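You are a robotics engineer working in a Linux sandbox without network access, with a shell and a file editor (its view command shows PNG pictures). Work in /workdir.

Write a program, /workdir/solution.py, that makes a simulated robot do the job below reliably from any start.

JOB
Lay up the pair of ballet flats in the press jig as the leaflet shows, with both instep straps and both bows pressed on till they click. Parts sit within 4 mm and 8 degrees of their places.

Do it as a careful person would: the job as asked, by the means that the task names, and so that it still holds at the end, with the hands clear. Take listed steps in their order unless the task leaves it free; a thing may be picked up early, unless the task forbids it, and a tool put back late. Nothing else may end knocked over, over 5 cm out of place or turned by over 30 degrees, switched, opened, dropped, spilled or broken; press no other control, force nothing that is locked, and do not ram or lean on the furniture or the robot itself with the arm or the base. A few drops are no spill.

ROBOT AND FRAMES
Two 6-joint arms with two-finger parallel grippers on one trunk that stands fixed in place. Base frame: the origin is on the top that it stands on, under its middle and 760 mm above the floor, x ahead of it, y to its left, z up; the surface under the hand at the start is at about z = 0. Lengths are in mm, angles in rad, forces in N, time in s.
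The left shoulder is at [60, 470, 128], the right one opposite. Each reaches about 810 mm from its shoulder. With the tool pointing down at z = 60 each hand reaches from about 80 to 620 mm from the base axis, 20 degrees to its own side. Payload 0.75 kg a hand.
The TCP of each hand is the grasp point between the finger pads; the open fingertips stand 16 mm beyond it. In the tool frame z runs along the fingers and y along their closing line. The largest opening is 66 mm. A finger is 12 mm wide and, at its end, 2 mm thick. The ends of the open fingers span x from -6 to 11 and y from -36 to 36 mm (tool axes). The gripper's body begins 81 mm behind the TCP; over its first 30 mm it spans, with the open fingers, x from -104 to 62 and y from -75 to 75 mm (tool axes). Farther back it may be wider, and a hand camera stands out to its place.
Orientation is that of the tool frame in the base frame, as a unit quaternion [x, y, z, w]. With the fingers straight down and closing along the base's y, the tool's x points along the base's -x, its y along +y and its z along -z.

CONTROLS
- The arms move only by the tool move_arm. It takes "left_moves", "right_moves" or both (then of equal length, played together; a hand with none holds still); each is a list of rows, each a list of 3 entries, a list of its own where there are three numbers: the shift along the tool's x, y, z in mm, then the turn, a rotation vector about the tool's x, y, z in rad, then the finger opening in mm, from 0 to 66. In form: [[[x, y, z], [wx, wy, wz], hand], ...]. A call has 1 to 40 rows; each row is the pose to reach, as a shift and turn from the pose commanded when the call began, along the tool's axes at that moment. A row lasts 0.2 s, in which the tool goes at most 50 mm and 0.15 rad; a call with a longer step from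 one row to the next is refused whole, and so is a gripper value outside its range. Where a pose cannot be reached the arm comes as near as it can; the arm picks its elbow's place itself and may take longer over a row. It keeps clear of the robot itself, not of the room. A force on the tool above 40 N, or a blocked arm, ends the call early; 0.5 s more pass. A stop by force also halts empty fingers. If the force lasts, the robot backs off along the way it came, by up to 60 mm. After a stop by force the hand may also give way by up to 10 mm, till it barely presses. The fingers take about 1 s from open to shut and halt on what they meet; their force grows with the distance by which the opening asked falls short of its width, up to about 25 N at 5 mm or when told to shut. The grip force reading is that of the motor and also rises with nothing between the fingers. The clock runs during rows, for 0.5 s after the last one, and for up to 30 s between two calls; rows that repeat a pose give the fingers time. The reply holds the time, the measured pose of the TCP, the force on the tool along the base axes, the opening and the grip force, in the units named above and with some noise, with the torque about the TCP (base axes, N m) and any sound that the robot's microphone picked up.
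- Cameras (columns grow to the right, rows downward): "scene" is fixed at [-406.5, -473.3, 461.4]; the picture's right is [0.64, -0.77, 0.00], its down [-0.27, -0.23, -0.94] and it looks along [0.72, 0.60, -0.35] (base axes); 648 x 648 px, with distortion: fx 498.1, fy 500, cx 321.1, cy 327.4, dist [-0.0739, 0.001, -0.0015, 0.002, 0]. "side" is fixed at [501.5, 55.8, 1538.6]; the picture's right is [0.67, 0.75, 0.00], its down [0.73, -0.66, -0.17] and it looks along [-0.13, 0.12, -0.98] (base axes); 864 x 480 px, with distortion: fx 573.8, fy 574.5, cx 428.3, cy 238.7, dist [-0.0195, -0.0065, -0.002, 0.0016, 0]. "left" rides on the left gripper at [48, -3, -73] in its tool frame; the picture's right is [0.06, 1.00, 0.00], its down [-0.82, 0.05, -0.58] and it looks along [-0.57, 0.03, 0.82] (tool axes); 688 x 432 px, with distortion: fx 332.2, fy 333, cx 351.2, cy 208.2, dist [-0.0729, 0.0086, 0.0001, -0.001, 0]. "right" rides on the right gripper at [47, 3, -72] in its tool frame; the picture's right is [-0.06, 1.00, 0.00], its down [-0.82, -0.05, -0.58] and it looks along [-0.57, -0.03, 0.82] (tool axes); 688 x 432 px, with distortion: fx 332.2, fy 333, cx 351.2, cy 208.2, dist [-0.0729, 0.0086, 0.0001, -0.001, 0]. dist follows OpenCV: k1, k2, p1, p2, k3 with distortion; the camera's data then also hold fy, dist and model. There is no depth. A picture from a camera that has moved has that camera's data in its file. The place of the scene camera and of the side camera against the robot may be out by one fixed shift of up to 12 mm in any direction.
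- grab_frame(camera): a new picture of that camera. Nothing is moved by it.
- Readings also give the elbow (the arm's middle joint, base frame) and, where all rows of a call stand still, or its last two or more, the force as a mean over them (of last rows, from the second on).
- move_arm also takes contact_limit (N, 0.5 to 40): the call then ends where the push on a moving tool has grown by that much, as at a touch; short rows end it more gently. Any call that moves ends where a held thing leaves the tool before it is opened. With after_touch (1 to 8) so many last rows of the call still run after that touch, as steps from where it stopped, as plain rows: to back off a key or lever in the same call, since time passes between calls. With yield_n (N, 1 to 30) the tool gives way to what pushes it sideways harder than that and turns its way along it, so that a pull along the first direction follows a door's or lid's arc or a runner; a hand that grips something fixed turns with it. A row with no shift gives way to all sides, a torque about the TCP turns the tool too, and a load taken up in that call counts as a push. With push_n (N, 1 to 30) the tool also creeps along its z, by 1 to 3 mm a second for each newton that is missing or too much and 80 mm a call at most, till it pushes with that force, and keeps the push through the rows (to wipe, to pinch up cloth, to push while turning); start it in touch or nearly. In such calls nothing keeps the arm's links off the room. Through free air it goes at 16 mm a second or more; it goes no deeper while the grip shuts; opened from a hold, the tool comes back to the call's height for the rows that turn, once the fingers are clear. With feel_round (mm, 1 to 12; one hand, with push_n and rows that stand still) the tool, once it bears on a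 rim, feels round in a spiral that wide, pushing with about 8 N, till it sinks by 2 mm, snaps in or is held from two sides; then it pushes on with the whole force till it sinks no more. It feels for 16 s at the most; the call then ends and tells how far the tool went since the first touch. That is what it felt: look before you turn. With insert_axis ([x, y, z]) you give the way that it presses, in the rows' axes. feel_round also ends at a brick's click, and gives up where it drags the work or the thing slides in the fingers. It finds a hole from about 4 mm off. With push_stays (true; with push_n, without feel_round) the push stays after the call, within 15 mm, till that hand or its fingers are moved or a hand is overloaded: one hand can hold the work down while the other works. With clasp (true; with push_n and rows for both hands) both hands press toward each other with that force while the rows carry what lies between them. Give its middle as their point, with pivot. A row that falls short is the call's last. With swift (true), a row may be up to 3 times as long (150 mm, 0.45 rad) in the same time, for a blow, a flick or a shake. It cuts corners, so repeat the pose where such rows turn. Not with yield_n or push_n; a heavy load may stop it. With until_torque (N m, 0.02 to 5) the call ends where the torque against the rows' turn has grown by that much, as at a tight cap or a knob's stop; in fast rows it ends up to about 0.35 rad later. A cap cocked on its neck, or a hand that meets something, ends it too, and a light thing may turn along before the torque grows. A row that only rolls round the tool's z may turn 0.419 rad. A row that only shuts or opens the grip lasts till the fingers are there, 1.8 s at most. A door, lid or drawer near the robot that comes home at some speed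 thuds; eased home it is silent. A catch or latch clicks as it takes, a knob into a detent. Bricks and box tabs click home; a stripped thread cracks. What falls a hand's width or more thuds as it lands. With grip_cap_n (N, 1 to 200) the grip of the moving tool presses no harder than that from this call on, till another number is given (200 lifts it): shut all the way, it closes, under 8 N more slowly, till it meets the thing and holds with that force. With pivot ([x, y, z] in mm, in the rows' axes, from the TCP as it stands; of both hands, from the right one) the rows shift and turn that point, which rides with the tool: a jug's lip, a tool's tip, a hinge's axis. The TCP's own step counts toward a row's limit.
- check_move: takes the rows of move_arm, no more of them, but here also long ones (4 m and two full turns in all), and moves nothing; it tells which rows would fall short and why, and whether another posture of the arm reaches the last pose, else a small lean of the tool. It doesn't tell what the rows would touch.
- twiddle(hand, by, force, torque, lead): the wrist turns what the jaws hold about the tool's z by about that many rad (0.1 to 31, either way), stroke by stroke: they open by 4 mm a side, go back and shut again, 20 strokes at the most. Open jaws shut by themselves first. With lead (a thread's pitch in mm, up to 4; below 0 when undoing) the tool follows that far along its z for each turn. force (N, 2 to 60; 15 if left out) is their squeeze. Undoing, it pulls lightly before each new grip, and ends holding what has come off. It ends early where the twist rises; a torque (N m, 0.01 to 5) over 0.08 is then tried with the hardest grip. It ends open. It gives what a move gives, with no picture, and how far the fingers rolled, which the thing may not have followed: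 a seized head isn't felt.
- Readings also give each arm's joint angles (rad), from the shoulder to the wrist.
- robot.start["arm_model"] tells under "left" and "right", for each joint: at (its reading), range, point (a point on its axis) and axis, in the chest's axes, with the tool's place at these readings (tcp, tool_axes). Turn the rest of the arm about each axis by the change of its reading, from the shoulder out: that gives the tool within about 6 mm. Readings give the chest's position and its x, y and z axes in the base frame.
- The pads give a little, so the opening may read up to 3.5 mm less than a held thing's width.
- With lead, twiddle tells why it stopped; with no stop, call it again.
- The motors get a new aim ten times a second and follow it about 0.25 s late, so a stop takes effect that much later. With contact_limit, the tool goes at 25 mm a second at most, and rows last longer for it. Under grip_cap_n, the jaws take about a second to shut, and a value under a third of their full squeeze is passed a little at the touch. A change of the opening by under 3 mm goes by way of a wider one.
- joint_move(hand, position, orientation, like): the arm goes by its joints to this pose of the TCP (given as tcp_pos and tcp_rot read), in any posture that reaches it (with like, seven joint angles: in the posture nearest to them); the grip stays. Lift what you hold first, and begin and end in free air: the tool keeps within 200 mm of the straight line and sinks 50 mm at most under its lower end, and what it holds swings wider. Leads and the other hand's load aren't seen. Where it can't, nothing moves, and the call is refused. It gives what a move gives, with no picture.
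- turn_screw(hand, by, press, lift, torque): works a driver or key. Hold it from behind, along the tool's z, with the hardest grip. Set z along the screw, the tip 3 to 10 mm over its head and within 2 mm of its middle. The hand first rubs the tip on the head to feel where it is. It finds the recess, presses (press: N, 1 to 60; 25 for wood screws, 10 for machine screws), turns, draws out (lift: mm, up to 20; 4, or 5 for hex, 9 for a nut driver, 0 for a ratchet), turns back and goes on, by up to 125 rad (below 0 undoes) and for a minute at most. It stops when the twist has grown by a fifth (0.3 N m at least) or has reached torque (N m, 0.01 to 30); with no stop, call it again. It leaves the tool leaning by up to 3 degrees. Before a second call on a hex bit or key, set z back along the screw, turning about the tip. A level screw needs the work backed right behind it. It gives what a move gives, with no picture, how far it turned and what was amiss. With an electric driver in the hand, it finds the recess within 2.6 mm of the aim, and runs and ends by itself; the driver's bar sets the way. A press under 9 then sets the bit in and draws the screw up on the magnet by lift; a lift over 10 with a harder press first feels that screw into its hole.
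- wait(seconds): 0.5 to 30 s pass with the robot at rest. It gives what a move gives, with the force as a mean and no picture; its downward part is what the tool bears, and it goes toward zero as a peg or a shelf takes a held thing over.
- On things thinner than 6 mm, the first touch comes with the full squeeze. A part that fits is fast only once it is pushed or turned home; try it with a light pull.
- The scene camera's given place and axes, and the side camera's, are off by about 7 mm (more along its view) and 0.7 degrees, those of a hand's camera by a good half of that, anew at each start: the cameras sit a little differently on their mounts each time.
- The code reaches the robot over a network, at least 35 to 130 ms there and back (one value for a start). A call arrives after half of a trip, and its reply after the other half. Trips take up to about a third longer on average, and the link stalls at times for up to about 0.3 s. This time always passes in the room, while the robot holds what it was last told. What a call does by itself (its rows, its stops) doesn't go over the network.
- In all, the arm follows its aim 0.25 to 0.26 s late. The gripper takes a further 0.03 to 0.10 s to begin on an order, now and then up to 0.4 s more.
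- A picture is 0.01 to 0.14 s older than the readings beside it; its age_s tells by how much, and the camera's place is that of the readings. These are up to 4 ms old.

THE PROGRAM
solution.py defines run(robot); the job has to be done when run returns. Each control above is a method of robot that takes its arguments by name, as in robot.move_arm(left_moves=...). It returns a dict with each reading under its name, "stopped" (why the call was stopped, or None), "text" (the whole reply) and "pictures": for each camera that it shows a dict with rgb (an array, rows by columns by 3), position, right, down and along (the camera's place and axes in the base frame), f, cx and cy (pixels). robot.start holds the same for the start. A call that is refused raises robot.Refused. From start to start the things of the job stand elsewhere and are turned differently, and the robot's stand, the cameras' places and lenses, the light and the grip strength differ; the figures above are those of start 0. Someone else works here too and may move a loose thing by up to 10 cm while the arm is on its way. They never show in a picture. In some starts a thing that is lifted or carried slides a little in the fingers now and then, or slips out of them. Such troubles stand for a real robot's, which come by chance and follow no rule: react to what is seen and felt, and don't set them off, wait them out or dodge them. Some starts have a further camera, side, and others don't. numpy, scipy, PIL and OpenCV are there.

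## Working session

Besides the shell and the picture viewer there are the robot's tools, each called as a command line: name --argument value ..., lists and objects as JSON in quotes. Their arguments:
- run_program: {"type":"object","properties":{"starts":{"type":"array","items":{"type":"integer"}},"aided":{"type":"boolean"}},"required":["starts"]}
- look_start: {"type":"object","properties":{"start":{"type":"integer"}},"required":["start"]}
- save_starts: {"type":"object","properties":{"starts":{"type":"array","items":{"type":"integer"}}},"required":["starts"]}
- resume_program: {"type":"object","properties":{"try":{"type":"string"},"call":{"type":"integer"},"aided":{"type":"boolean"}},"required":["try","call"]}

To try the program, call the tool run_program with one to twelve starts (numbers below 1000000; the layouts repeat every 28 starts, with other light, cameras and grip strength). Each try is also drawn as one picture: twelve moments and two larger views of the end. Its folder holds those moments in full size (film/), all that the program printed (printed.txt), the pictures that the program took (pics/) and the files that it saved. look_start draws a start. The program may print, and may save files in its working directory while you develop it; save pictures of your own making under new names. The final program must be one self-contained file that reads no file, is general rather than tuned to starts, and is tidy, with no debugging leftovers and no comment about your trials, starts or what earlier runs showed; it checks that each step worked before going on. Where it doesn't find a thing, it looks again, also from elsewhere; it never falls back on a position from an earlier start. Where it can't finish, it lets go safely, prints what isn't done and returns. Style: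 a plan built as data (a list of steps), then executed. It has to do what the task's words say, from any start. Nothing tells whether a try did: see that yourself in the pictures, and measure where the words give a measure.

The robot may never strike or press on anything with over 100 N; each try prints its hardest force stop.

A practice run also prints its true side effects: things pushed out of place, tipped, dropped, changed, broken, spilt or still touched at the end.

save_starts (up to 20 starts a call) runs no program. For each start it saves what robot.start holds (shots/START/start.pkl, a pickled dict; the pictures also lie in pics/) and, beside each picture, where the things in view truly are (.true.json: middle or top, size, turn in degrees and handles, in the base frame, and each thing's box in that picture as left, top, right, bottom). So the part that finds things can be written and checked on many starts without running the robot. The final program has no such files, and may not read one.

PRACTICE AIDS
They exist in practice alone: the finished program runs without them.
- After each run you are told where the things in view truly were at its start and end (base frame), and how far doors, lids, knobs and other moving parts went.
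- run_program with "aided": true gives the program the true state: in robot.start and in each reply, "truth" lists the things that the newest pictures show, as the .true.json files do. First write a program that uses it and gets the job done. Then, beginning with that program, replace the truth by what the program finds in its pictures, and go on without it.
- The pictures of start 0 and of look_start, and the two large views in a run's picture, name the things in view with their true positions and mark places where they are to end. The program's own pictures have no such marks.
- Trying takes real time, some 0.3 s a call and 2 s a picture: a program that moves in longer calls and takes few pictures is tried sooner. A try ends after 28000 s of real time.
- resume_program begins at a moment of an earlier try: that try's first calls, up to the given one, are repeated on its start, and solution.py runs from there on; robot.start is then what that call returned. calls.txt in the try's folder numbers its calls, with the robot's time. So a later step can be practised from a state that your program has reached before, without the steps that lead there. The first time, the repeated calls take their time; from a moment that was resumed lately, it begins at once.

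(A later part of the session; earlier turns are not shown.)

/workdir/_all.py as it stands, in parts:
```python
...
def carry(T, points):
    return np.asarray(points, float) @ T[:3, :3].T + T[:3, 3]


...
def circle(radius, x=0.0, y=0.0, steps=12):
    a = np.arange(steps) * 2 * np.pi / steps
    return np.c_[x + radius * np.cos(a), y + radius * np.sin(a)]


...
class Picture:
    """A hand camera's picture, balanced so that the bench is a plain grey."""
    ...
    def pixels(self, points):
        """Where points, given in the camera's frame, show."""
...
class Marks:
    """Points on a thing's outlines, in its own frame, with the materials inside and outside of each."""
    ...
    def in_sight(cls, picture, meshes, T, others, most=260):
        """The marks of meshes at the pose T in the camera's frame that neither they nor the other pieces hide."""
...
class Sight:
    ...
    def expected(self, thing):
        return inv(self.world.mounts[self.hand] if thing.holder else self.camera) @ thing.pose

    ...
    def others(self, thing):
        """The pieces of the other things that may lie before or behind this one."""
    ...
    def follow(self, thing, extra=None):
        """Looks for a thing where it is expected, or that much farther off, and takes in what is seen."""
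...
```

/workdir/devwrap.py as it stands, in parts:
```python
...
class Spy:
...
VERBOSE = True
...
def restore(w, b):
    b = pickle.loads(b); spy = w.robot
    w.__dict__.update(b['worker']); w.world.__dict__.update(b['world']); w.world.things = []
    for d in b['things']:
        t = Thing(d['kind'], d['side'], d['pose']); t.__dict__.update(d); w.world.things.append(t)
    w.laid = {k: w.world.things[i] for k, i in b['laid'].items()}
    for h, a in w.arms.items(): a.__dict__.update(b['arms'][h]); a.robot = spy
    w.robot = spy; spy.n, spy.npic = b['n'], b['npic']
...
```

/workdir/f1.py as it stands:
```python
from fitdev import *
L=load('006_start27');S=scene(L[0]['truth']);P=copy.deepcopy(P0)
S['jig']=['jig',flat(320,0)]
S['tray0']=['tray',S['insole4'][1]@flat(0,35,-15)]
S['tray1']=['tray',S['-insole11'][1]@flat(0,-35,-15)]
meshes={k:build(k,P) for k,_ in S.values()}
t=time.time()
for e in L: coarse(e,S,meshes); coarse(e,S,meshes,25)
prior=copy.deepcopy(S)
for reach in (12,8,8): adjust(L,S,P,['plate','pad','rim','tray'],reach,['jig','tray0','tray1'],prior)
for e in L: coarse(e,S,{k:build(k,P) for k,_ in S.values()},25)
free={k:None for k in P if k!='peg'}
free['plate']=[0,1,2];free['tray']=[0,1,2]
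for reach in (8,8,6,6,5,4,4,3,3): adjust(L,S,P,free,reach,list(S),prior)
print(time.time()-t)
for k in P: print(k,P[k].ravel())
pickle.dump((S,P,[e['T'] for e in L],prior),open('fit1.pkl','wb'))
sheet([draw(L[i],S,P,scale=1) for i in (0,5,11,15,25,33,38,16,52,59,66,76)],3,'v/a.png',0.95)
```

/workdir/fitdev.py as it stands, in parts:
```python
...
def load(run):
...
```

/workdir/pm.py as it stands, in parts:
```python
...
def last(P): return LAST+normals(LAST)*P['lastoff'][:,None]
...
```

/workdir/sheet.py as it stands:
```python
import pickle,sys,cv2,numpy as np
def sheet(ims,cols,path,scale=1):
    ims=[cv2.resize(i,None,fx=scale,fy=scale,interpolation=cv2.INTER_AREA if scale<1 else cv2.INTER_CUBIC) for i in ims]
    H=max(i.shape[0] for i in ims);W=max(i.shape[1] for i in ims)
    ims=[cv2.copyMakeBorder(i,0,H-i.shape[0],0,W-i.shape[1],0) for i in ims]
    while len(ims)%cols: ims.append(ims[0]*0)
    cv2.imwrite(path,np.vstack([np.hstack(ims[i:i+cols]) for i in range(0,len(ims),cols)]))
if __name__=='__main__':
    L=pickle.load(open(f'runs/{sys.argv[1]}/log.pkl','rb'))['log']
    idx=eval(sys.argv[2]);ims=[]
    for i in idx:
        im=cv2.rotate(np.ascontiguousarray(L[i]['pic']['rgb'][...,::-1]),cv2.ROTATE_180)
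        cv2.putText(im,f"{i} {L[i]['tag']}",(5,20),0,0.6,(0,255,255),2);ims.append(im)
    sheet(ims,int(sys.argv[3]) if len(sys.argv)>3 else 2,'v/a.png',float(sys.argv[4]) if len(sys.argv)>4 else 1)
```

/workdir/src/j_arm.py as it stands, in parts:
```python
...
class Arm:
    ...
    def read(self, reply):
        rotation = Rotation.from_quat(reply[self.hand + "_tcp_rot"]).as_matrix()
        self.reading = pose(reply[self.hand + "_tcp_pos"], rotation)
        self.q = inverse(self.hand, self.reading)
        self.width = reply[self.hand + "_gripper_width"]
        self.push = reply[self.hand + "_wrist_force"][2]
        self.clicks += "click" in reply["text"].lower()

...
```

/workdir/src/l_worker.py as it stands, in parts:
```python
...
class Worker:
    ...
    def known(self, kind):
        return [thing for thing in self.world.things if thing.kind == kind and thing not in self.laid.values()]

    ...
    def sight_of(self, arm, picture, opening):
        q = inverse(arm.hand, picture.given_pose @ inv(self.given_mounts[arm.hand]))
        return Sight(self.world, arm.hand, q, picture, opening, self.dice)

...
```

run_program --starts '[28,34]' --aided true

```text
start 28: the program ran to its end; ended at 120 s after 103 calls; force stops 0; side effects: none; picture: runs/010_start28/film.png
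truly, at the start (base frame, mm): low heel middle [551.0, 501.0, 7.0], turned -50.0 degrees; left cup sole middle [294.0, 385.0, 7.0], turned -98.0 degrees; steel shank middle [382.0, 634.0, 17.0], turned -101.0 degrees; forefoot cushion middle [311.0, 648.0, 17.0], turned -101.0 degrees; left insole middle [304.0, 568.0, 17.0], turned -101.0 degrees; gel heel pad middle [250.0, 659.0, 18.0], turned -101.0 degrees; left pink upper middle [87.0, 245.0, 22.0], turned 167.0 degrees; low heel middle [318.0, -318.0, 7.0], turned 100.0 degrees; right cup sole middle [300.0, -53.0, 7.0], turned -89.0 degrees; steel shank middle [240.0, -230.0, 17.0], turned -90.0 degrees; forefoot cushion middle [313.0, -230.0, 17.0], turned -90.0 degrees; right insole middle [295.0, -150.0, 17.0], turned -90.0 degrees; gel heel pad middle [375.0, -230.0, 18.0], turned -90.0 degrees; right pink upper middle [287.0, 38.0, 22.0], turned -85.0 degrees; instep strap middle [471.0, 765.0, 15.0], turned 164.0 degrees; white bow middle [515.0, 594.0, 5.0], turned -63.0 degrees
truly, at the end (base frame, mm): low heel middle [248.0, 252.0, 17.0], turned -90.0 degrees; left cup sole middle [294.0, 385.0, 7.0], turned -98.0 degrees; steel shank middle [382.0, 634.0, 17.0], turned -101.0 degrees; forefoot cushion middle [311.0, 648.0, 17.0], turned -101.0 degrees; left insole middle [304.0, 568.0, 17.0], turned -101.0 degrees; gel heel pad middle [250.0, 659.0, 18.0], turned -101.0 degrees; left pink upper middle [87.0, 245.0, 22.0], turned 167.0 degrees; low heel middle [318.0, -318.0, 7.0], turned 100.0 degrees; right cup sole middle [300.0, -53.0, 7.0], turned -89.0 degrees; steel shank middle [240.0, -230.0, 17.0], turned -90.0 degrees; forefoot cushion middle [313.0, -230.0, 17.0], turned -90.0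 degrees; right insole middle [295.0, -150.0, 17.0], turned -90.0 degrees; gel heel pad middle [375.0, -230.0, 18.0], turned -90.0 degrees; right pink upper middle [287.0, 38.0, 22.0], turned -85.0 degrees; instep strap middle [471.0, 765.0, 15.0], turned 164.0 degrees; white bow middle [515.0, 594.0, 5.0], turned -63.0 degrees

start 34: the program ran to its end; ended at 138 s after 126 calls; force stops 0; side effects: none; picture: runs/010_start34/film.png
truly, at the start (base frame, mm): low heel middle [447.0, 181.0, 7.0], turned -105.0 degrees; left cup sole middle [300.0, 252.0, 7.0], turned -92.0 degrees; steel shank middle [375.0, 431.0, 17.0], turned -86.0 degrees; forefoot cushion middle [302.0, 426.0, 17.0], turned -86.0 degrees; left insole middle [316.0, 347.0, 17.0], turned -86.0 degrees; gel heel pad middle [241.0, 421.0, 18.0], turned -86.0 degrees; left pink upper middle [303.0, 167.0, 22.0], turned -89.0 degrees; low heel middle [134.0, -308.0, 7.0], turned 0.0 degrees; right cup sole middle [300.0, -253.0, 7.0], turned -89.0 degrees; steel shank middle [256.0, -441.0, 17.0], turned -83.0 degrees; forefoot cushion middle [329.0, -432.0, 17.0], turned -83.0 degrees; right insole middle [301.0, -355.0, 17.0], turned -83.0 degrees; gel heel pad middle [390.0, -425.0, 18.0], turned -83.0 degrees; right pink upper middle [250.0, -155.0, 22.0], turned -94.0 degrees; instep strap middle [38.0, 323.0, 15.0], turned -157.0 degrees; white bow middle [487.0, 290.0, 5.0], turned -108.0 degrees
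truly, at the end (base frame, mm): low heel middle [248.0, 52.0, 17.0], turned -90.0 degrees; left cup sole middle [300.0, 252.0, 7.0], turned -92.0 degrees; steel shank middle [375.0, 431.0, 17.0], turned -86.0 degrees; forefoot cushion middle [302.0, 426.0, 17.0], turned -86.0 degrees; left insole middle [316.0, 347.0, 17.0], turned -86.0 degrees; gel heel pad middle [241.0, 421.0, 18.0], turned -86.0 degrees; left pink upper middle [303.0, 167.0, 22.0], turned -89.0 degrees; low heel middle [247.0, -52.0, 20.0], turned -86.0 degrees; right cup sole middle [300.0, -253.0, 7.0], turned -89.0 degrees; steel shank middle [256.0, -441.0, 17.0], turned -83.0 degrees; forefoot cushion middle [329.0, -432.0, 17.0], turned -83.0 degrees; right insole middle [301.0, -355.0, 17.0], turned -83.0 degrees; gel heel pad middle [390.0, -425.0, 18.0], turned -83.0 degrees; right pink upper middle [250.0, -155.0, 22.0], turned -94.0 degrees; instep strap middle [38.0, 323.0, 15.0], turned -157.0 degrees; white bow middle [487.0, 290.0, 5.0], turned -108.0 degrees
```

```bash
cd /workdir; grep -v "^     c.*travel" runs/010_start34/log.txt | cut -c1-230 | head -150
```

```text
     c1 l rise     tip [278.5  57.8 279.7] off [ 1.  -0.8 -4.2] lag [  0   2  22   1 -10   0] F-9 w66.0
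     c3 r rise     tip [ 347.2 -225.4  279.5] off [-0.2 -0.7 -4.8] lag [ 1  3 21 -2 -6 -2] F-7 w66.2
     c23 open 30 -> 30.1 moved [ 0.2 -0.3  0.5] F-1
     c25 open 66 -> 65.8 moved [ 0.2 -0.   0.3] F-5
     c45 open 30 -> 29.9 moved [-0.7 -0.   0.2] F-0
     c47 open 66 -> 65.9 moved [-0.1  0.1  0. ] F-1
STOCK insole(318,345)q0.98 upper(250,-157)q0.82 sole(302,251)q0.82 insole(301,-357)q0.98 upper(305,166)q0.79 sole(300,-255)q0.84 jig(323,-2)q0.82 tray(321,382)q0.00 tray(310,-393)q0.00 leaflet(498,-28)q0.84 heel(449,178)q0.97 heel
STEP heel 1 call 47 real 62 cpu 24
   pic21 c50 inspect<pick sole:0.89/166/2/2 upper:0.65/148/2/2 insole:0.94/124/0/0 bow:0.67/137/3/3 tray:0.99/66/1/1 heel:0.83/155/3/3
     c52 l approach tip [455.9 175.9  20.1] off [ 0.1 -0.5  0.1] lag [ 2  6 -3 -1  7  4] F3 w65.8
   pic22 c53 pick<lay sole:0.92/141/1/1 upper:0.64/127/1/1 bow:0.69/93/2/2 heel:0.78/218/1/1
     c54 l approach tip [442.7 172.8  27. ] off [ -2.8   4.  -18.2] lag [ 2 35 13 -8 -3  4] F-5 w65.8
     c55 l approach tip [454.2 179.3  19.8] off [-0.4  0.7 -0.2] lag [ 0  4  2  4  5 -1] F3 w65.8
     c56 open 58 -> 57.7 moved [ 0.1  0.4 -1. ] F3
     c57 l lower    tip [455.1 179.    3.2] off [ 0.6  0.3 -0.3] lag [-3  6  0  7  5 -5] F4 w57.7
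     c58 open 0 -> 45.1 moved [-0.3  0.3 -0.8] F4
     c59 l rise     tip [451.1 182.2  32.2] off [ -3.1   3.2 -18.2] lag [-2 33 17  4 -6 -3] F-5 w45.1
   pic23 c62 look_with_load<put jig:0.79/190/2/2 upper:0.69/183/2/2 heel*:1.00/195/1/1
     c64 l approach tip [255.7  51.4  29.1] off [-0.  -0.7  0.2] lag [ 0  7 -4  5  8  4] F3 w45.1
   pic24 c65 look_with_load<put jig:0.68/187/2/2 heel*:0.93/194/0/0
     c66 l approach tip [243.8  53.1  37.7] off [  0.5   5.2 -16.5] lag [-3 31 15 -1 -5 -7] F-4 w45.1
     c67 l approach tip [255.4  52.3  29. ] off [-0.3  0.2 -0. ] lag [ 0  6 -3  6  8  1] F2 w45.1
     c68 l lower    tip [256.2  52.3  15.4] off [0.4 0.3 2. ] lag [ 0  2 -3  4 11 -1] F8 w45.1
   pic25 c69 look_with_load<put jig:0.79/192/6/6 heel:0.73/195/1/1
     c70 open 55 -> 54.3 moved [ 0.6 -1.  -0.8] F6
     c71 l rise     tip [253.8  56.5  38.5] off [ -1.9   3.8 -16.6] lag [ 2 35 10  1  0 -3] F-4 w54.9
     c72 open 66 -> 65.9 moved [0.2 0.2 0.9] F-4
laid heel 1 True (np.float64(1.2534391586728273), np.float64(2.228290143360262)) [-0.11 -0.7   0.9   0.02 -0.03 -0.01]
   pic26 c74 inspect<lay jig:0.83/292/5/5 upper:0.68/153/1/1 heel:0.74/157/10/10
   TRUE heel [248.0, 52.0, 17.0] yaw -90.0 tilt 0 [10.0, 24.0] est [248.6  51.4  11.2] -0.6 2.4
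STEP heel -1 call 74 real 92 cpu 25
   pic27 c77 inspect<pick upper:0.76/177/3/3 jig:0.87/55/0/0 tray:0.94/41/0/0 insole:0.82/86/2/2 heel:0.86/144/2/2
     c79 r approach tip [ 134.4 -300.    21.4] off [0.8 0.9 1.5] lag [ 1  0 -1 -1  5  5] F4 w65.9
   pic28 c80 pick<lay tray:0.92/18/0/0 upper:0.73/102/1/1 heel:0.85/220/1/1
     c81 r approach tip [ 124.9 -304.3   39.4] off [-0.2 -4.3 -6.2] lag [-7 16 12 -1 -3 -5] F-5 w65.9
     c82 r approach tip [ 133.1 -300.2   20.1] off [-0.5  0.7  0. ] lag [ 0  1 -2  5  5 -2] F4 w65.9
     c83 open 58 -> 58.1 moved [ 0.3 -0.3 -0.4] F3
     c84 r lower    tip [ 133.8 -301.     3.9] off [0.3 0.  0.3] lag [ -5   2  -5   9   9 -10] F4 w58.1
     c85 open 0 -> 44.9 moved [ 0.  -0.5 -0.8] F9
     c86 r rise     tip [ 132.1 -306.2   43.7] off [-1.5 -4.9 -6.9] lag [ 0 12 17  1 -7 -4] F-7 w44.9
   pic29 c88 look_with_load<put jig:0.81/240/3/3 upper:0.79/239/6/6 heel:0.69/107/4/4 heel*:0.96/192/7/7
     c90 r approach tip [255.9 -52.8  26.9] off [-0.4 -0.6 -2.3] lag [ 0  5 -2  4  6  2] F3 w44.9
   pic30 c91 look_with_load<put jig:0.72/280/2/2 upper:0.56/168/3/3 heel:0.91/49/0/0 heel*:0.71/200/1/1
     c92 r approach tip [243.5 -52.8  36.7] off [ -0.3  -5.3 -17.9] lag [-2 32 19 -1 -9 -3] F-5 w44.9
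     c93 r approach tip [256.2 -51.8  28.9] off [-0.3  0.1 -0.4] lag [ 0  6 -2  8  6  1] F3 w44.9
     c94 r lower    tip [256.9 -51.7  16.2] off [0.4 0.2 2.6] lag [-1  3 -6  8 13  1] F11 w44.9
heel: the heel does not show in the fingers
   pic31 c95 look_with_load<put jig:0.72/324/5/5 heel:0.89/37/1/1 heel:0.54/201/1/1
     c96 open 55 -> 53.4 moved [ 0.6 -1.5 -0.8] F12
     c97 r rise     tip [256.  -56.8  38.3] off [ -0.5  -5.  -17.4] lag [-1 33 15 -1 -5 -1] F-6 w54.7
     c98 open 66 -> 65.5 moved [-0.3  0.1  1. ] F-6
   pic32 c100 inspect<pick jig:0.79/352/3/3 upper:0.78/222/1/1 heel:0.70/52/1/1 heel:0.73/156/11/11
     c102 r approach tip [256.6 -51.2  32.4] off [ 0.4 -0.3  0. ] lag [ 0  7 -3  4  8  5] F4 w65.5
   pic33 c103 pick<lay jig:0.73/350/2/2 heel:0.92/49/1/1 heel:0.72/219/3/70
     c104 r approach tip [241.5 -47.   46.5] off [  0.1   0.3 -12.5] lag [ 2 33 -1  0 -4 -1] F-2 w65.5
     c105 r approach tip [253.5 -50.8  33.8] off [-0.3  0.8  0. ] lag [ 0  9 -8  7 11  1] F4 w65.5
     c106 r approach tip [241.2 -53.4  41.9] off [ -0.3  -5.9 -17. ] lag [  0  29  22  -6 -12   1] F-5 w65.5
     c107 r approach tip [254.  -51.6  33.9] off [ 0.2 -0.   0.1] lag [ 0  6 -2  4  4  1] F3 w65.5
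     c108 open 58 -> 57.8 moved [-0.1 -0.  -0.6] F3
     c109 r lower    tip [253.6 -51.9  17.8] off [-0.2 -0.3  0.5] lag [ 0  2  3  5  0 -3] F4 w57.8
     c110 open 0 -> 44.6 moved [-0.7 -0.  -2. ] F2
   !! 111 joint_move stopped (right hand): the held thing left the tool; the commanded pose is now the measured one ['stopped (right hand): the held thing left the tool; the commanded pose is now the measured one']
     c111 r rise     tip [252.3 -52.9  45.3] off [ -1.5  -1.  -19. ] lag [  4  33  22  -1 -32   3] F3 w0.1
heel: a move was stopped (stopped (right hand): the held thing left the tool; the commanded pose is now the measured one)
     c112 open 10 -> 9.9 moved [-0.7  0.4 -0.3] F4
     c113 r rise     tip [249.5 -57.9  68.1] off [ -1.4  -4.2 -17.1] lag [ 1 30 19  0 -8 -6] F-5 w9.9
     c114 open 66 -> 65.6 moved [0.2 0.4 1.6] F-4
   pic34 c116 inspect<pick jig:0.82/300/2/2 upper:0.82/229/2/2 heel:0.73/119/5/5 sole:0.88/58/0/0 heel:0.52/164/9/196
   pic35 c118 find<lose jig:0.80/226/1/1 upper:0.81/174/0/0 sole:0.82/147/0/0 tray:0.95/99/0/0 upper:0.73/124/2/2
   pic36 c120 find<lose jig:0.83/297/2/2 upper:0.68/48/0/0 tray:0.95/43/0/0 sole:0.82/37/0/0 insole:0.94/40/5/5
heel: the heel was not where it had been
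   pic37 c122 find<lose jig:0.82/278/3/3 upper:0.83/212/1/1 sole:0.88/153/1/1 tray:0.95/116/0/0 insole:0.88/164/8/8
     c123 open 76 -> 65.6 moved [ 1.6 -0.5 -0. ] F-6
     c124 r rise     tip [235.5   3.7 188.5] off [ 0.7 -0.3 -5.5] lag [ 1  7 15 -1 -5  0] F-6 w65.6
     c125 open 66 -> 65.6 moved [0.  0.2 0.3] F-6
not done heel -1
END call 126 real 130 cpu 28
```

```bash
cd /workdir; cat > ov.py <<'E'
import sys,cv2,glob
from sheet import sheet
run=glob.glob('runs/'+sys.argv[1]+'*')[-1];idx=eval(sys.argv[2]);cols=int(sys.argv[3]) if len(sys.argv)>3 else 2;sc=float(sys.argv[4]) if len(sys.argv)>4 else 1
crop=eval(sys.argv[5]) if len(sys.argv)>5 else None
ims=[cv2.imread(f'{run}/o{i:03d}.jpg') for i in idx];ims=[i for i in ims if i is not None]
if crop: ims=[i[crop[1]:crop[3],crop[0]:crop[2]] for i in ims]
sheet(ims,cols,'v/a.png',sc)
E
python3 ov.py 010_start34 "[22,24,25,26,30,31]" 2 1.2; grep -v "^     c.*travel" runs/010_start28/log.txt | cut -c1-200 | tail -n +8 | head -60
```

```text
STEP heel 1 call 47 real 62 cpu 27
   pic21 c50 inspect<pick heel:0.98/141/1/1
     c52 l approach tip [550.1 507.8  19.1] off [-0.3 -0.  -0.5] lag [-1  7 -1  6  8 -1] F4 w65.8
   pic22 c53 pick<lay heel:0.98/205/1/1
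     c54 open 58 -> 57.9 moved [-0.5  0.4 -0.9] F2
     c55 l lower    tip [550.5 509.7   2.6] off [ 0.7  0.9 -0.5] lag [-1 10 -4  2  8 -3] F3 w57.9
     c56 open 0 -> 45.0 moved [-0.7 -0.2 -1.5] F4
     c57 l rise     tip [544.9 509.3  31.5] off [ -4.4   0.4 -18.7] lag [-1 36 14  0 -3  3] F-5 w45.0
   pic23 c60 look_with_load<put jig:0.80/243/2/2 sole:0.84/85/4/4 heel*:0.96/191/4/4
     c62 l approach tip [252.6 253.8  30.7] off [ 0.3 -0.9  1.4] lag [2 1 0 3 4 1] F3 w45.0
   pic24 c63 look_with_load<put jig:0.76/283/2/2 heel*:0.79/190/1/1
     c64 l approach tip [243.1 253.8  45.4] off [-0.7  4.9 -9. ] lag [ -6  24  10  -1   0 -10] F-5 w45.0
     c65 l approach tip [252.  254.7  28.8] off [-0.2  0.  -0.4] lag [ 2  2  1  3  4 -3] F3 w45.0
     c66 l lower    tip [252.1 254.6  15.1] off [-0.2 -0.1  1.5] lag [ 3 -3  0  2  7 -1] F12 w45.0
heel: the heel does not show in the fingers
   pic25 c67 look_with_load<put jig:0.77/298/3/3 heel:0.54/189/0/0
     c68 open 55 -> 53.1 moved [ 0.2  2.7 -0.1] F18
     c69 l rise     tip [250.5 259.1  47.2] off [-1.4  4.1 -8.3] lag [-2 22 10  0  0  4] F-5 w54.7
     c70 open 66 -> 66.0 moved [ 0.  -0.4  0.9] F-3
   pic26 c72 inspect<pick jig:0.74/370/3/3 sole:0.83/87/2/2 heel:0.69/150/4/22
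     c74 l approach tip [249.4 255.1  35. ] off [ 0.3 -0.3 -0. ] lag [ 3  4 -2  2  5  7] F4 w66.0
   pic27 c75 pick<lay jig:0.77/327/2/2 heel:0.82/208/6/18
     c76 l approach tip [237.9 250.6  56.2] off [-2.2  3.3 -6.5] lag [ 6 14 12 -7 -3  5] F-2 w66.0
     c77 l approach tip [249.  254.3  37.7] off [ 0.3 -0.1  0.6] lag [ 3  4 -5  0 10  5] F4 w66.0
     c78 l approach tip [238.7 253.   53.4] off [-1.2  5.6 -9.4] lag [-2 20 14 -7 -4  4] F-4 w66.0
     c79 l approach tip [248.2 254.8  37. ] off [-0.5  0.4 -0.1] lag [3 1 0 1 5 5] F3 w66.0
     c80 l approach tip [238.7 252.2  53.7] off [-1.3  4.8 -9.1] lag [-3 20 14 -3 -4 -3] F-5 w66.0
     c81 l approach tip [248.7 254.5  37.3] off [ 0.1 -0.   0.2] lag [ 3  5 -6  1 13  6] F3 w66.0
     c82 l approach tip [238.5 252.2  53.3] off [-1.4  4.8 -9.5] lag [ 0 21 13 -6 -3  1] F-5 w66.0
     c83 l approach tip [248.6 254.2  37. ] off [-0.1 -0.2 -0.1] lag [ 3  2 -1  3  6  2] F4 w66.0
     c84 open 58 -> 57.9 moved [ 0.3  0.4 -1.3] F3
     c85 l lower    tip [248.9 254.9  20.5] off [ 0.2  0.5 -0.1] lag [ 2  1  0  1  5 -3] F3 w57.9
     c86 open 0 -> 4.3 moved [-0.4 -0.5 -1.6] F1
heel: the fingers closed to 4 mm on the heel
     c87 open 14 -> 14.9 moved [-0.2  0.3 -0.3] F1
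     c88 l rise     tip [245.7 258.   53.6] off [-2.8  3.4 -9. ] lag [ 2 18 15  1 -6  2] F-4 w14.9
     c89 open 66 -> 65.5 moved [0.2 0.1 1.2] F-3
   pic28 c91 inspect<pick jig:0.77/323/3/3 sole:0.83/82/1/1 heel:0.92/145/6/6
     c93 l approach tip [244.7 255.1  39.8] off [-0.2  0.2 -0.4] lag [2 2 0 4 5 0] F2 w65.5
   pic29 c94 pick<lay jig:0.74/338/1/1 heel:0.89/198/7/7
     c95 l approach tip [236.4 251.7  56.1] off [-0.8  4.7 -8.7] lag [-1 20 13 -6 -4  0] F-6 w65.5
     c96 l approach tip [246.5 254.1  39.5] off [ 0.6 -0.1  0.5] lag [ 4  2 -2 -2  6  5] F3 w65.5
     c97 open 58 -> 58.0 moved [ 0.2  0.2 -1.3] F2
     c98 l lower    tip [246.3 254.4  22.1] off [ 0.4  0.2 -0.4] lag [ 3  4 -3 -2  7  3] F4 w58.0
     c99 open 0 -> 4.3 moved [-0.7 -0.2 -1.3] F3
heel: the fingers closed to 4 mm on the heel
     c100 open 14 -> 14.6 moved [-0.2  0.3 -0.2] F2
     c101 l rise     tip [243.4 257.5  55.4] off [-2.3  3.2 -9.2] lag [ 2 21 13 -2 -6  1] F-5 w14.6
     c102 open 66 -> 65.6 moved [-0.2 -0.2  1.4] F-3
not done heel 1
END call 103 real 111 cpu 28
```

View /workdir/v/a.png

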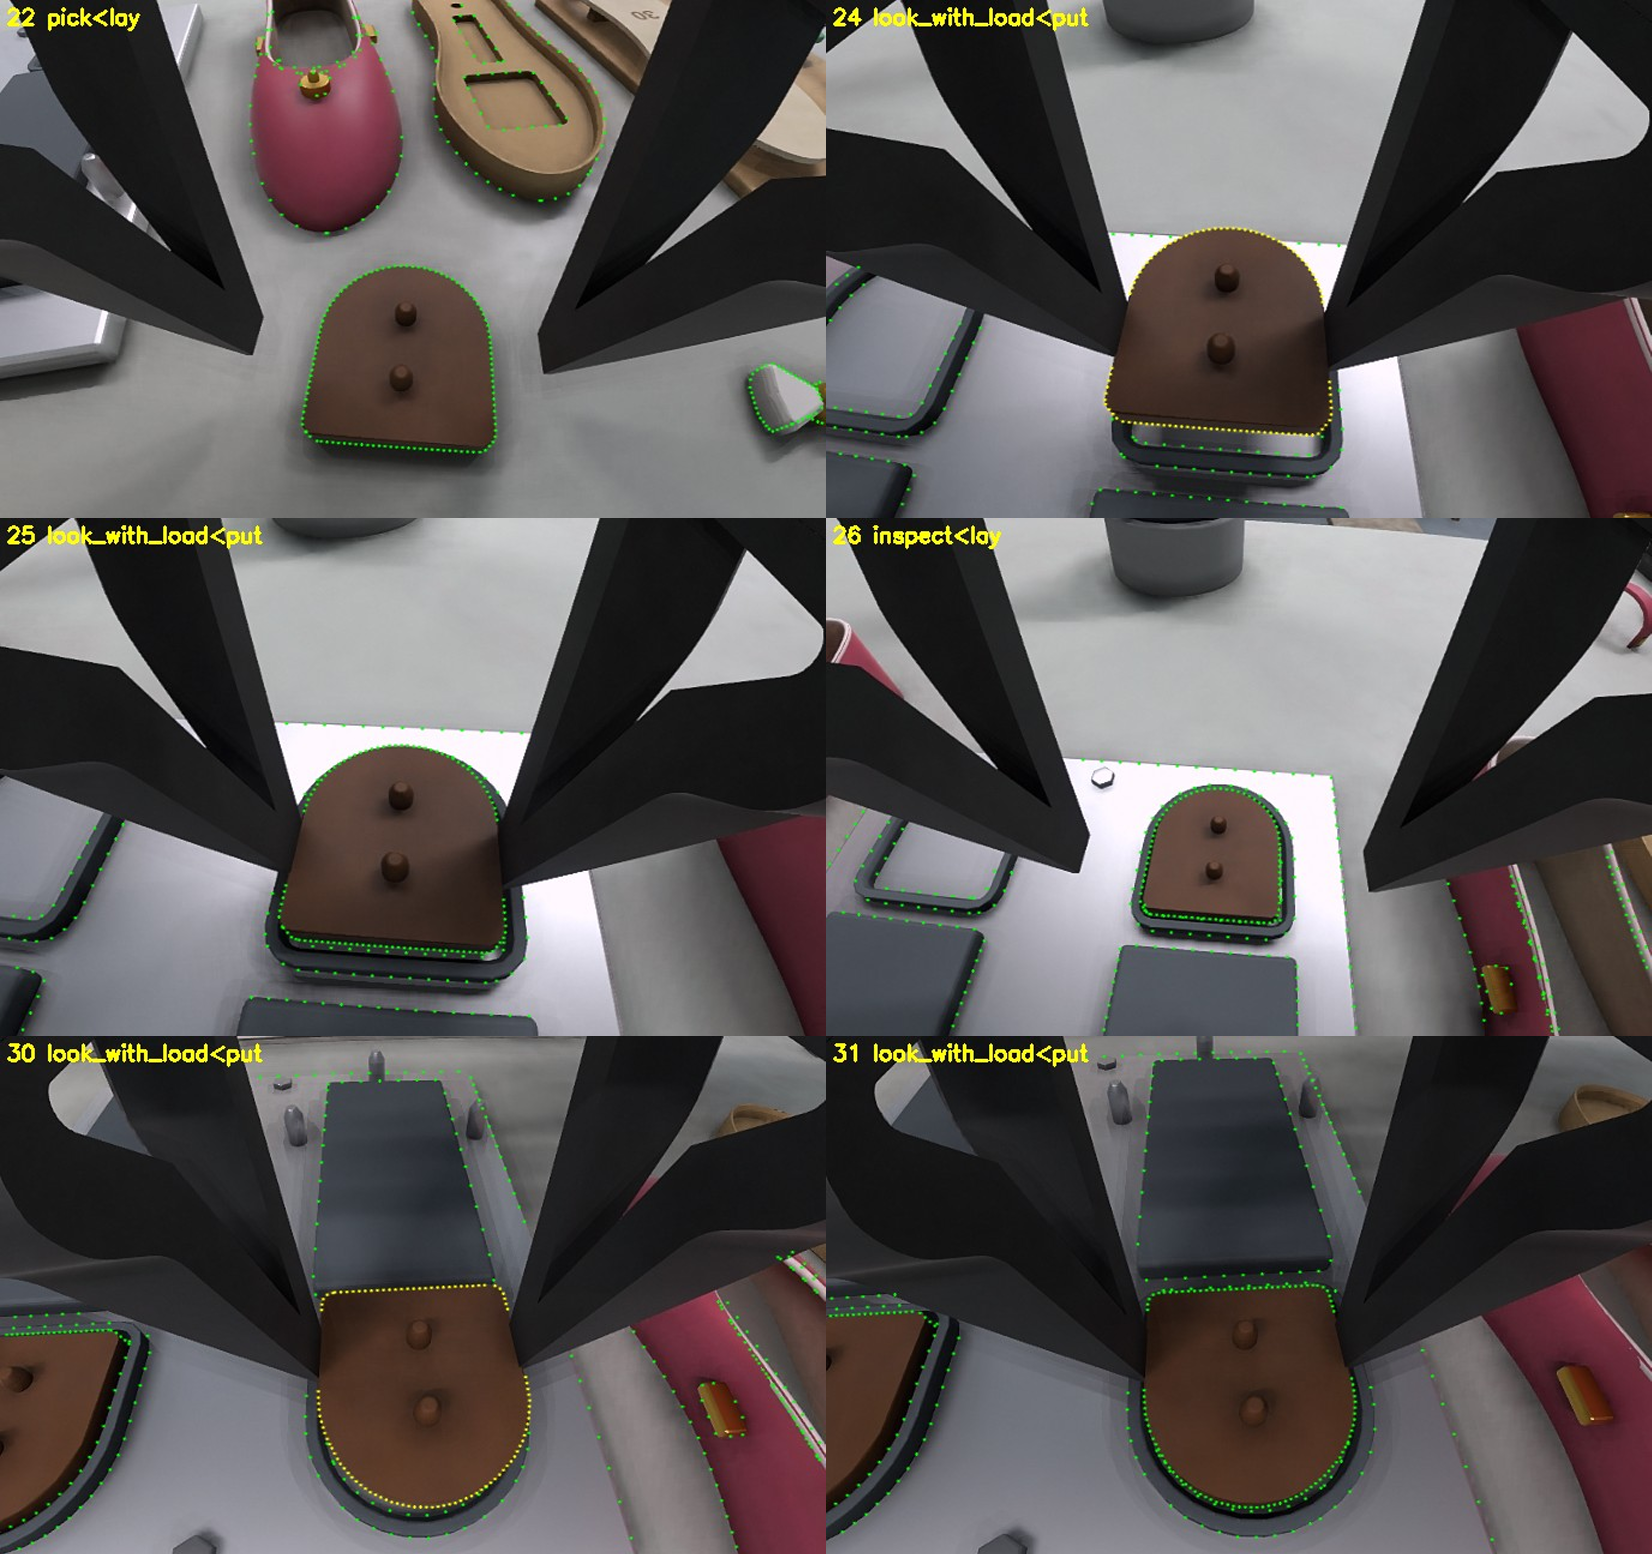

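```bash
cd /workdir; cat > rp.py <<'E'
# offline replay of a dev run
import glob,pickle,sys,time,os,builtins
_src=''.join(open(f).read() for f in sorted(glob.glob('/workdir/src/*.py')))
_dev=open('/workdir/devwrap.py').read().split('_print = print')[0]
open('/workdir/_all.py','w').write(_src+'\n'+_dev)
exec(compile(_src+'\n'+_dev,'/workdir/_all.py','exec'))
from sheet import sheet
DRAW=False;VERBOSE=False
def rundir(name): return sorted(glob.glob(f'/workdir/runs/{name}*'))[-1]
def decode(r):
    r=dict(r)
    if r.get('pictures'): r['pictures']={k:dict(v,rgb=np.ascontiguousarray(cv2.imdecode(v['rgb'],1)[...,::-1])) for k,v in r['pictures'].items()}
    return r
class Done(BaseException): pass
class Fake:
    class Refused(Exception): pass
    def __init__(s,C,n=0): s.start=C['start'];s.log=C['log'];s.i=n
    def __getattr__(s,name):
        if name.startswith('__'): raise AttributeError(name)
        def call(**kw):
            if s.i>=len(s.log): raise Done
            if s.log[s.i][0]!=name:
                if name=='grab_frame':
                    while s.log[s.i][0]!=name: s.i+=1
                else: return s.last
            nm,k,r=s.log[s.i];s.i+=1
            if isinstance(r,str): raise s.Refused(r)
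            if name!='grab_frame': s.last=r
            return decode(r)
        return call
def state(name,step):
    d=rundir(name);C=pickle.load(open(d+'/calls.pkl','rb'));S=pickle.load(open(d+'/snaps.pkl','rb'))
    f=Fake(C);spy=Spy(f);w=Worker(spy);restore(w,S[step]);f.i=spy.n;return w,C
def sights_of(w,C,calls=None):
    """all pictures of a run as sights: {picture number: (sight, call index, truth)}"""
    out={};n=0;last=C['start']
    for i,e in enumerate(C['log']):
        if e is None: continue
        nm,kw,r=e
        if isinstance(r,str): continue
        if nm=='grab_frame':
            n+=1
            if calls is None or n in calls:
                h=kw['camera'];S=w.sight_of(w.arms[h],Picture(decode(r)['pictures'][h],w.casts[h]),last[h+'_gripper_width']);S.truth=r.get('truth');S.call=i+1;out[n]=S
        else: last=r
    return out
def zoom(S,things,box,k=4,wire=False,rot=True):
    x0,y0,x1,y1=box;W,H=S.picture.size
    im=np.clip(S.picture.rgb[...,::-1],0,255).astype(np.uint8)[::-1,::-1][y0:y1,x0:x1]
    im=cv2.resize(((im/255.)**.7*255).astype(np.uint8),None,fx=k,fy=k,interpolation=cv2.INTER_CUBIC)
    def px(p): return ((np.array([W-1,H-1])-S.picture.pixels(p)-[x0,y0])+.5)*k-.5
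    for t in things:
        T=S.expected(t)
        m=Marks.in_sight(S.picture,t.meshes,T,S.others(t),most=600)
        for u in px(carry(T,m.points)): cv2.circle(im,(int(u[0]*8),int(u[1]*8)),9,(0,255,0),-1,cv2.LINE_AA,3)
    return im
E
cat > t8.py <<'E'
from rp import *
w,C=state('010_start34',('heel',-1));SS=sights_of(w,C,[23,26,29])
jig=w.known('jig')[0];ims=[]
for n,box in((26,(10,180,440,400)),(23,(100,150,530,432)),(29,(100,150,530,432))):
    S=SS[n];S.follow(jig);ims.append(zoom(S,[jig],box,4))
sheet(ims[:2],1,'v/a.png')
E
python3 t8.py; cat pm.py | head -80; wc -l fitdev.py f1.py f2.py
```

```text
from lib import *
P0=dict(
 plate=np.array([222.,190,8,0]), # L W H x
 pad=np.array([125.,55,16,22,52.]), # L W top x y
 rim=np.array([52.,48,3,-74,52,3,12.]), # L W r x y thick top
 heel=np.array([50.,46,2,8]),
 peg=np.array([-7.,10,3]),
 lastoff=np.zeros(22),
 sole=np.array([3.5,14,1.2,9.5,3.0]), # grow, height, inner grow, floor
 holes=np.array([-76.5,-59.5,3.4]),
 slot=np.array([56.,14,-19,0]),
 bed=np.array([44.,36,3,39,0]),
 insole=np.array([3.,31,25,4,-66]),
 shank=np.array([54.,12,2.5]),
 cushion=np.array([42.,34,4,4,0.8]),
 gel=np.array([29.,23,5,6,1.2]),
 tray=np.array([180.,128,5,0,0]),
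 strap=np.array([12.,26.5,14,30,2,2.4]), # width, half span, straight, top, thick, exponent
 stud=np.array([3.3,5.5]),
 wing=np.array([4.,3,17,8.5,19,6.5,0,10,1.5,2]),
 knot=np.array([5.,4.2,10]),
 top=np.zeros((22,2)), mid=np.zeros((22,2)),
 ledge=np.array([-13.,14,27.5,-27.5,17.5,21]),
 button=np.array([48.,-2.,28,5.5]),
 piping=np.array([1.2]),
 upscale=np.array([0.]),
)
LAST=np.array([[95,-7.5],[92.5,2],[84,13],[70,22],[55,27],[38,29.5],[20,28],[-5,24.5],[-40,23],[-70,22.7],[-86.5,17.5],[-95,0],
               [-86.5,-17.5],[-70,-22.5],[-40,-21.5],[-15,-21.3],[5,-24.5],[25,-30],[46,-33.5],[64,-32],[80,-26],[91.5,-16.5]],float)
TOP=np.array([[35,-1,28],[34.5,3,28],[32,8.5,28],[27,13.5,28],[20,17,28.5],[10,19.5,29],[-4,20.5,30],[-20,20.5,32],[-45,20.5,36],[-71,20,41],[-86,15,43.3],[-94,0,44],
              [-86,-15,43.3],[-71,-20,41],[-45,-19.5,36],[-25,-19,32.5],[-8,-19.5,30],[6,-20,29],[18,-19,28.5],[27,-15.5,28],[32,-10.5,28],[34.5,-5,28]],float)
def normals(k):
    return grown(k,1)-k
def last(P): return LAST+normals(LAST)*P['lastoff'][:,None]
def upper_knots(P):
    b=ring(grown(last(P),P['upscale'][0]),0)
    t=TOP+np.c_[normals(TOP[:,:2])*P['top'][:,:1],P['top'][:,1]]
    m=np.c_[b[:,:2],t[:,2]*0.65]; m[:,:2]+=normals(LAST)*P['mid'][:,:1]; m[:,2]+=P['mid'][:,1]
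    return b,m,t
def build(kind,P):
    if kind[0]=='-': return [mirrored(m) for m in build(kind[1:],P)]
    if kind=='jig':
        L,W,H,x=P['plate']; out=[slab(rounded(L,W,1,x,0,2),0,H,'plate',0.8)]
        for s in (1,-1):
            l,w,t,x,y=P['pad']; out.append(slab(rounded(l,w,1.5,x,s*y,2),H,t,'rubber',0.8))
            l,w,r,x,y,th,t=P['rim']; o=d_shape(l,w,r,x,s*y); g=grown(o,th)
            out.append(loft([ring(o,H),ring(g,H),ring(g,t),ring(o,t),ring(o,H)][1:],'rubber',caps=(False,False)))
        return out
    if kind=='heel':
        l,w,r,h=P['heel']; return [slab(d_shape(l,w,r),0,h,'heel',0.4)]
    if kind=='sole':
        o=smooth(last(P)); g,h,gi,fl,gb=P['sole']
        out=[loft([ring(grown(o,gb),0),ring(grown(o,g),2),ring(grown(o,g),h),ring(grown(o,gi),h),ring(grown(o,gi),fl)],'sole')]
        a,b,r=P['holes']; out+=[patch(circle(r,x),fl,'pocket') for x in (a,b)]
        l,w,x,y=P['slot']; out.append(patch(rounded(l,w,1,x,y,2),fl,'pocket'))
        l,w,r,x,y=P['bed']; out.append(patch(rounded(l,w,r,x,y),fl,'pocket'))
        return out
    if kind=='insole':
        h,l,w,r,x=P['insole']; return [slab(smooth(last(P)),0,h,'insole'),patch(rounded(l,w,r,x),h,'window')]
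    if kind=='shank':
        l,w,h=P['shank']; return [slab(rounded(l,w,0.5,steps=2),0,h,'steel')]
    if kind in('cushion','gel'):
        l,w,r,h,b=P[kind]; return [slab(rounded(l,w,r,steps=4),0,h,kind,b)]
    if kind=='tray':
        l,w,h,x,y=P['tray']; return [slab(rounded(l,w,0.5,x,y,2),0,h,'wood')]
    if kind=='strap':
        w,hs,st,top,th,e=P['strap']; a=np.linspace(0,np.pi,15)
        arch=np.c_[hs*np.sign(np.cos(a))*np.abs(np.cos(a))**(2/e),st+(top-st)*np.abs(np.sin(a))**(2/e)]
        arch=np.vstack([[hs,0],arch,[-hs,0]]); t=unit(np.gradient(arch,axis=0)); inner=arch+th*np.c_[-t[:,1],t[:,0]]
        rings=[np.array([[w/2,*i],[w/2,*o],[-w/2,*o],[-w/2,*i]]) for o,i in zip(arch,inner)]
        r,z=P['stud']; c=circle(1)
        return [loft(rings,'pink'),loft([np.c_[c[:,1]*k,np.full(12,y),z+c[:,0]*k] for k,y in((r,hs),(r*0.7,hs+1.3))],'gold')]
    if kind=='bow':
        y0,x0,y1,x1,y2,x2,zb,zt,dz,dz0=P['wing']; out=[]
        rings=[]
        for y,x,d in((y0,x0,dz0),(y1,x1,0),(y2,x2,dz)):
            b=min(1.5,x/2); rings.append(np.array([[a,y,z] for a,z in((x,zt-d-b),(x,zb+d+b),(x-b,zb+d),(b-x,zb+d),(-x,zb+d+b),(-x,zt-d-b),(b-x,zt-d),(x-b,zt-d))]))
        w=loft(rings,'ribbon'); rx,ry,h=P['knot']
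        k=loft([ring(circle(1)*[rx*s,ry*s],z*h) for s,z in((0.7,0),(1,0.2),(1,0.8),(0.7,1))],'gold')
        return [w,mirrored(w),k]
  93 fitdev.py
  18 f1.py
  12 f2.py
 123 total
```

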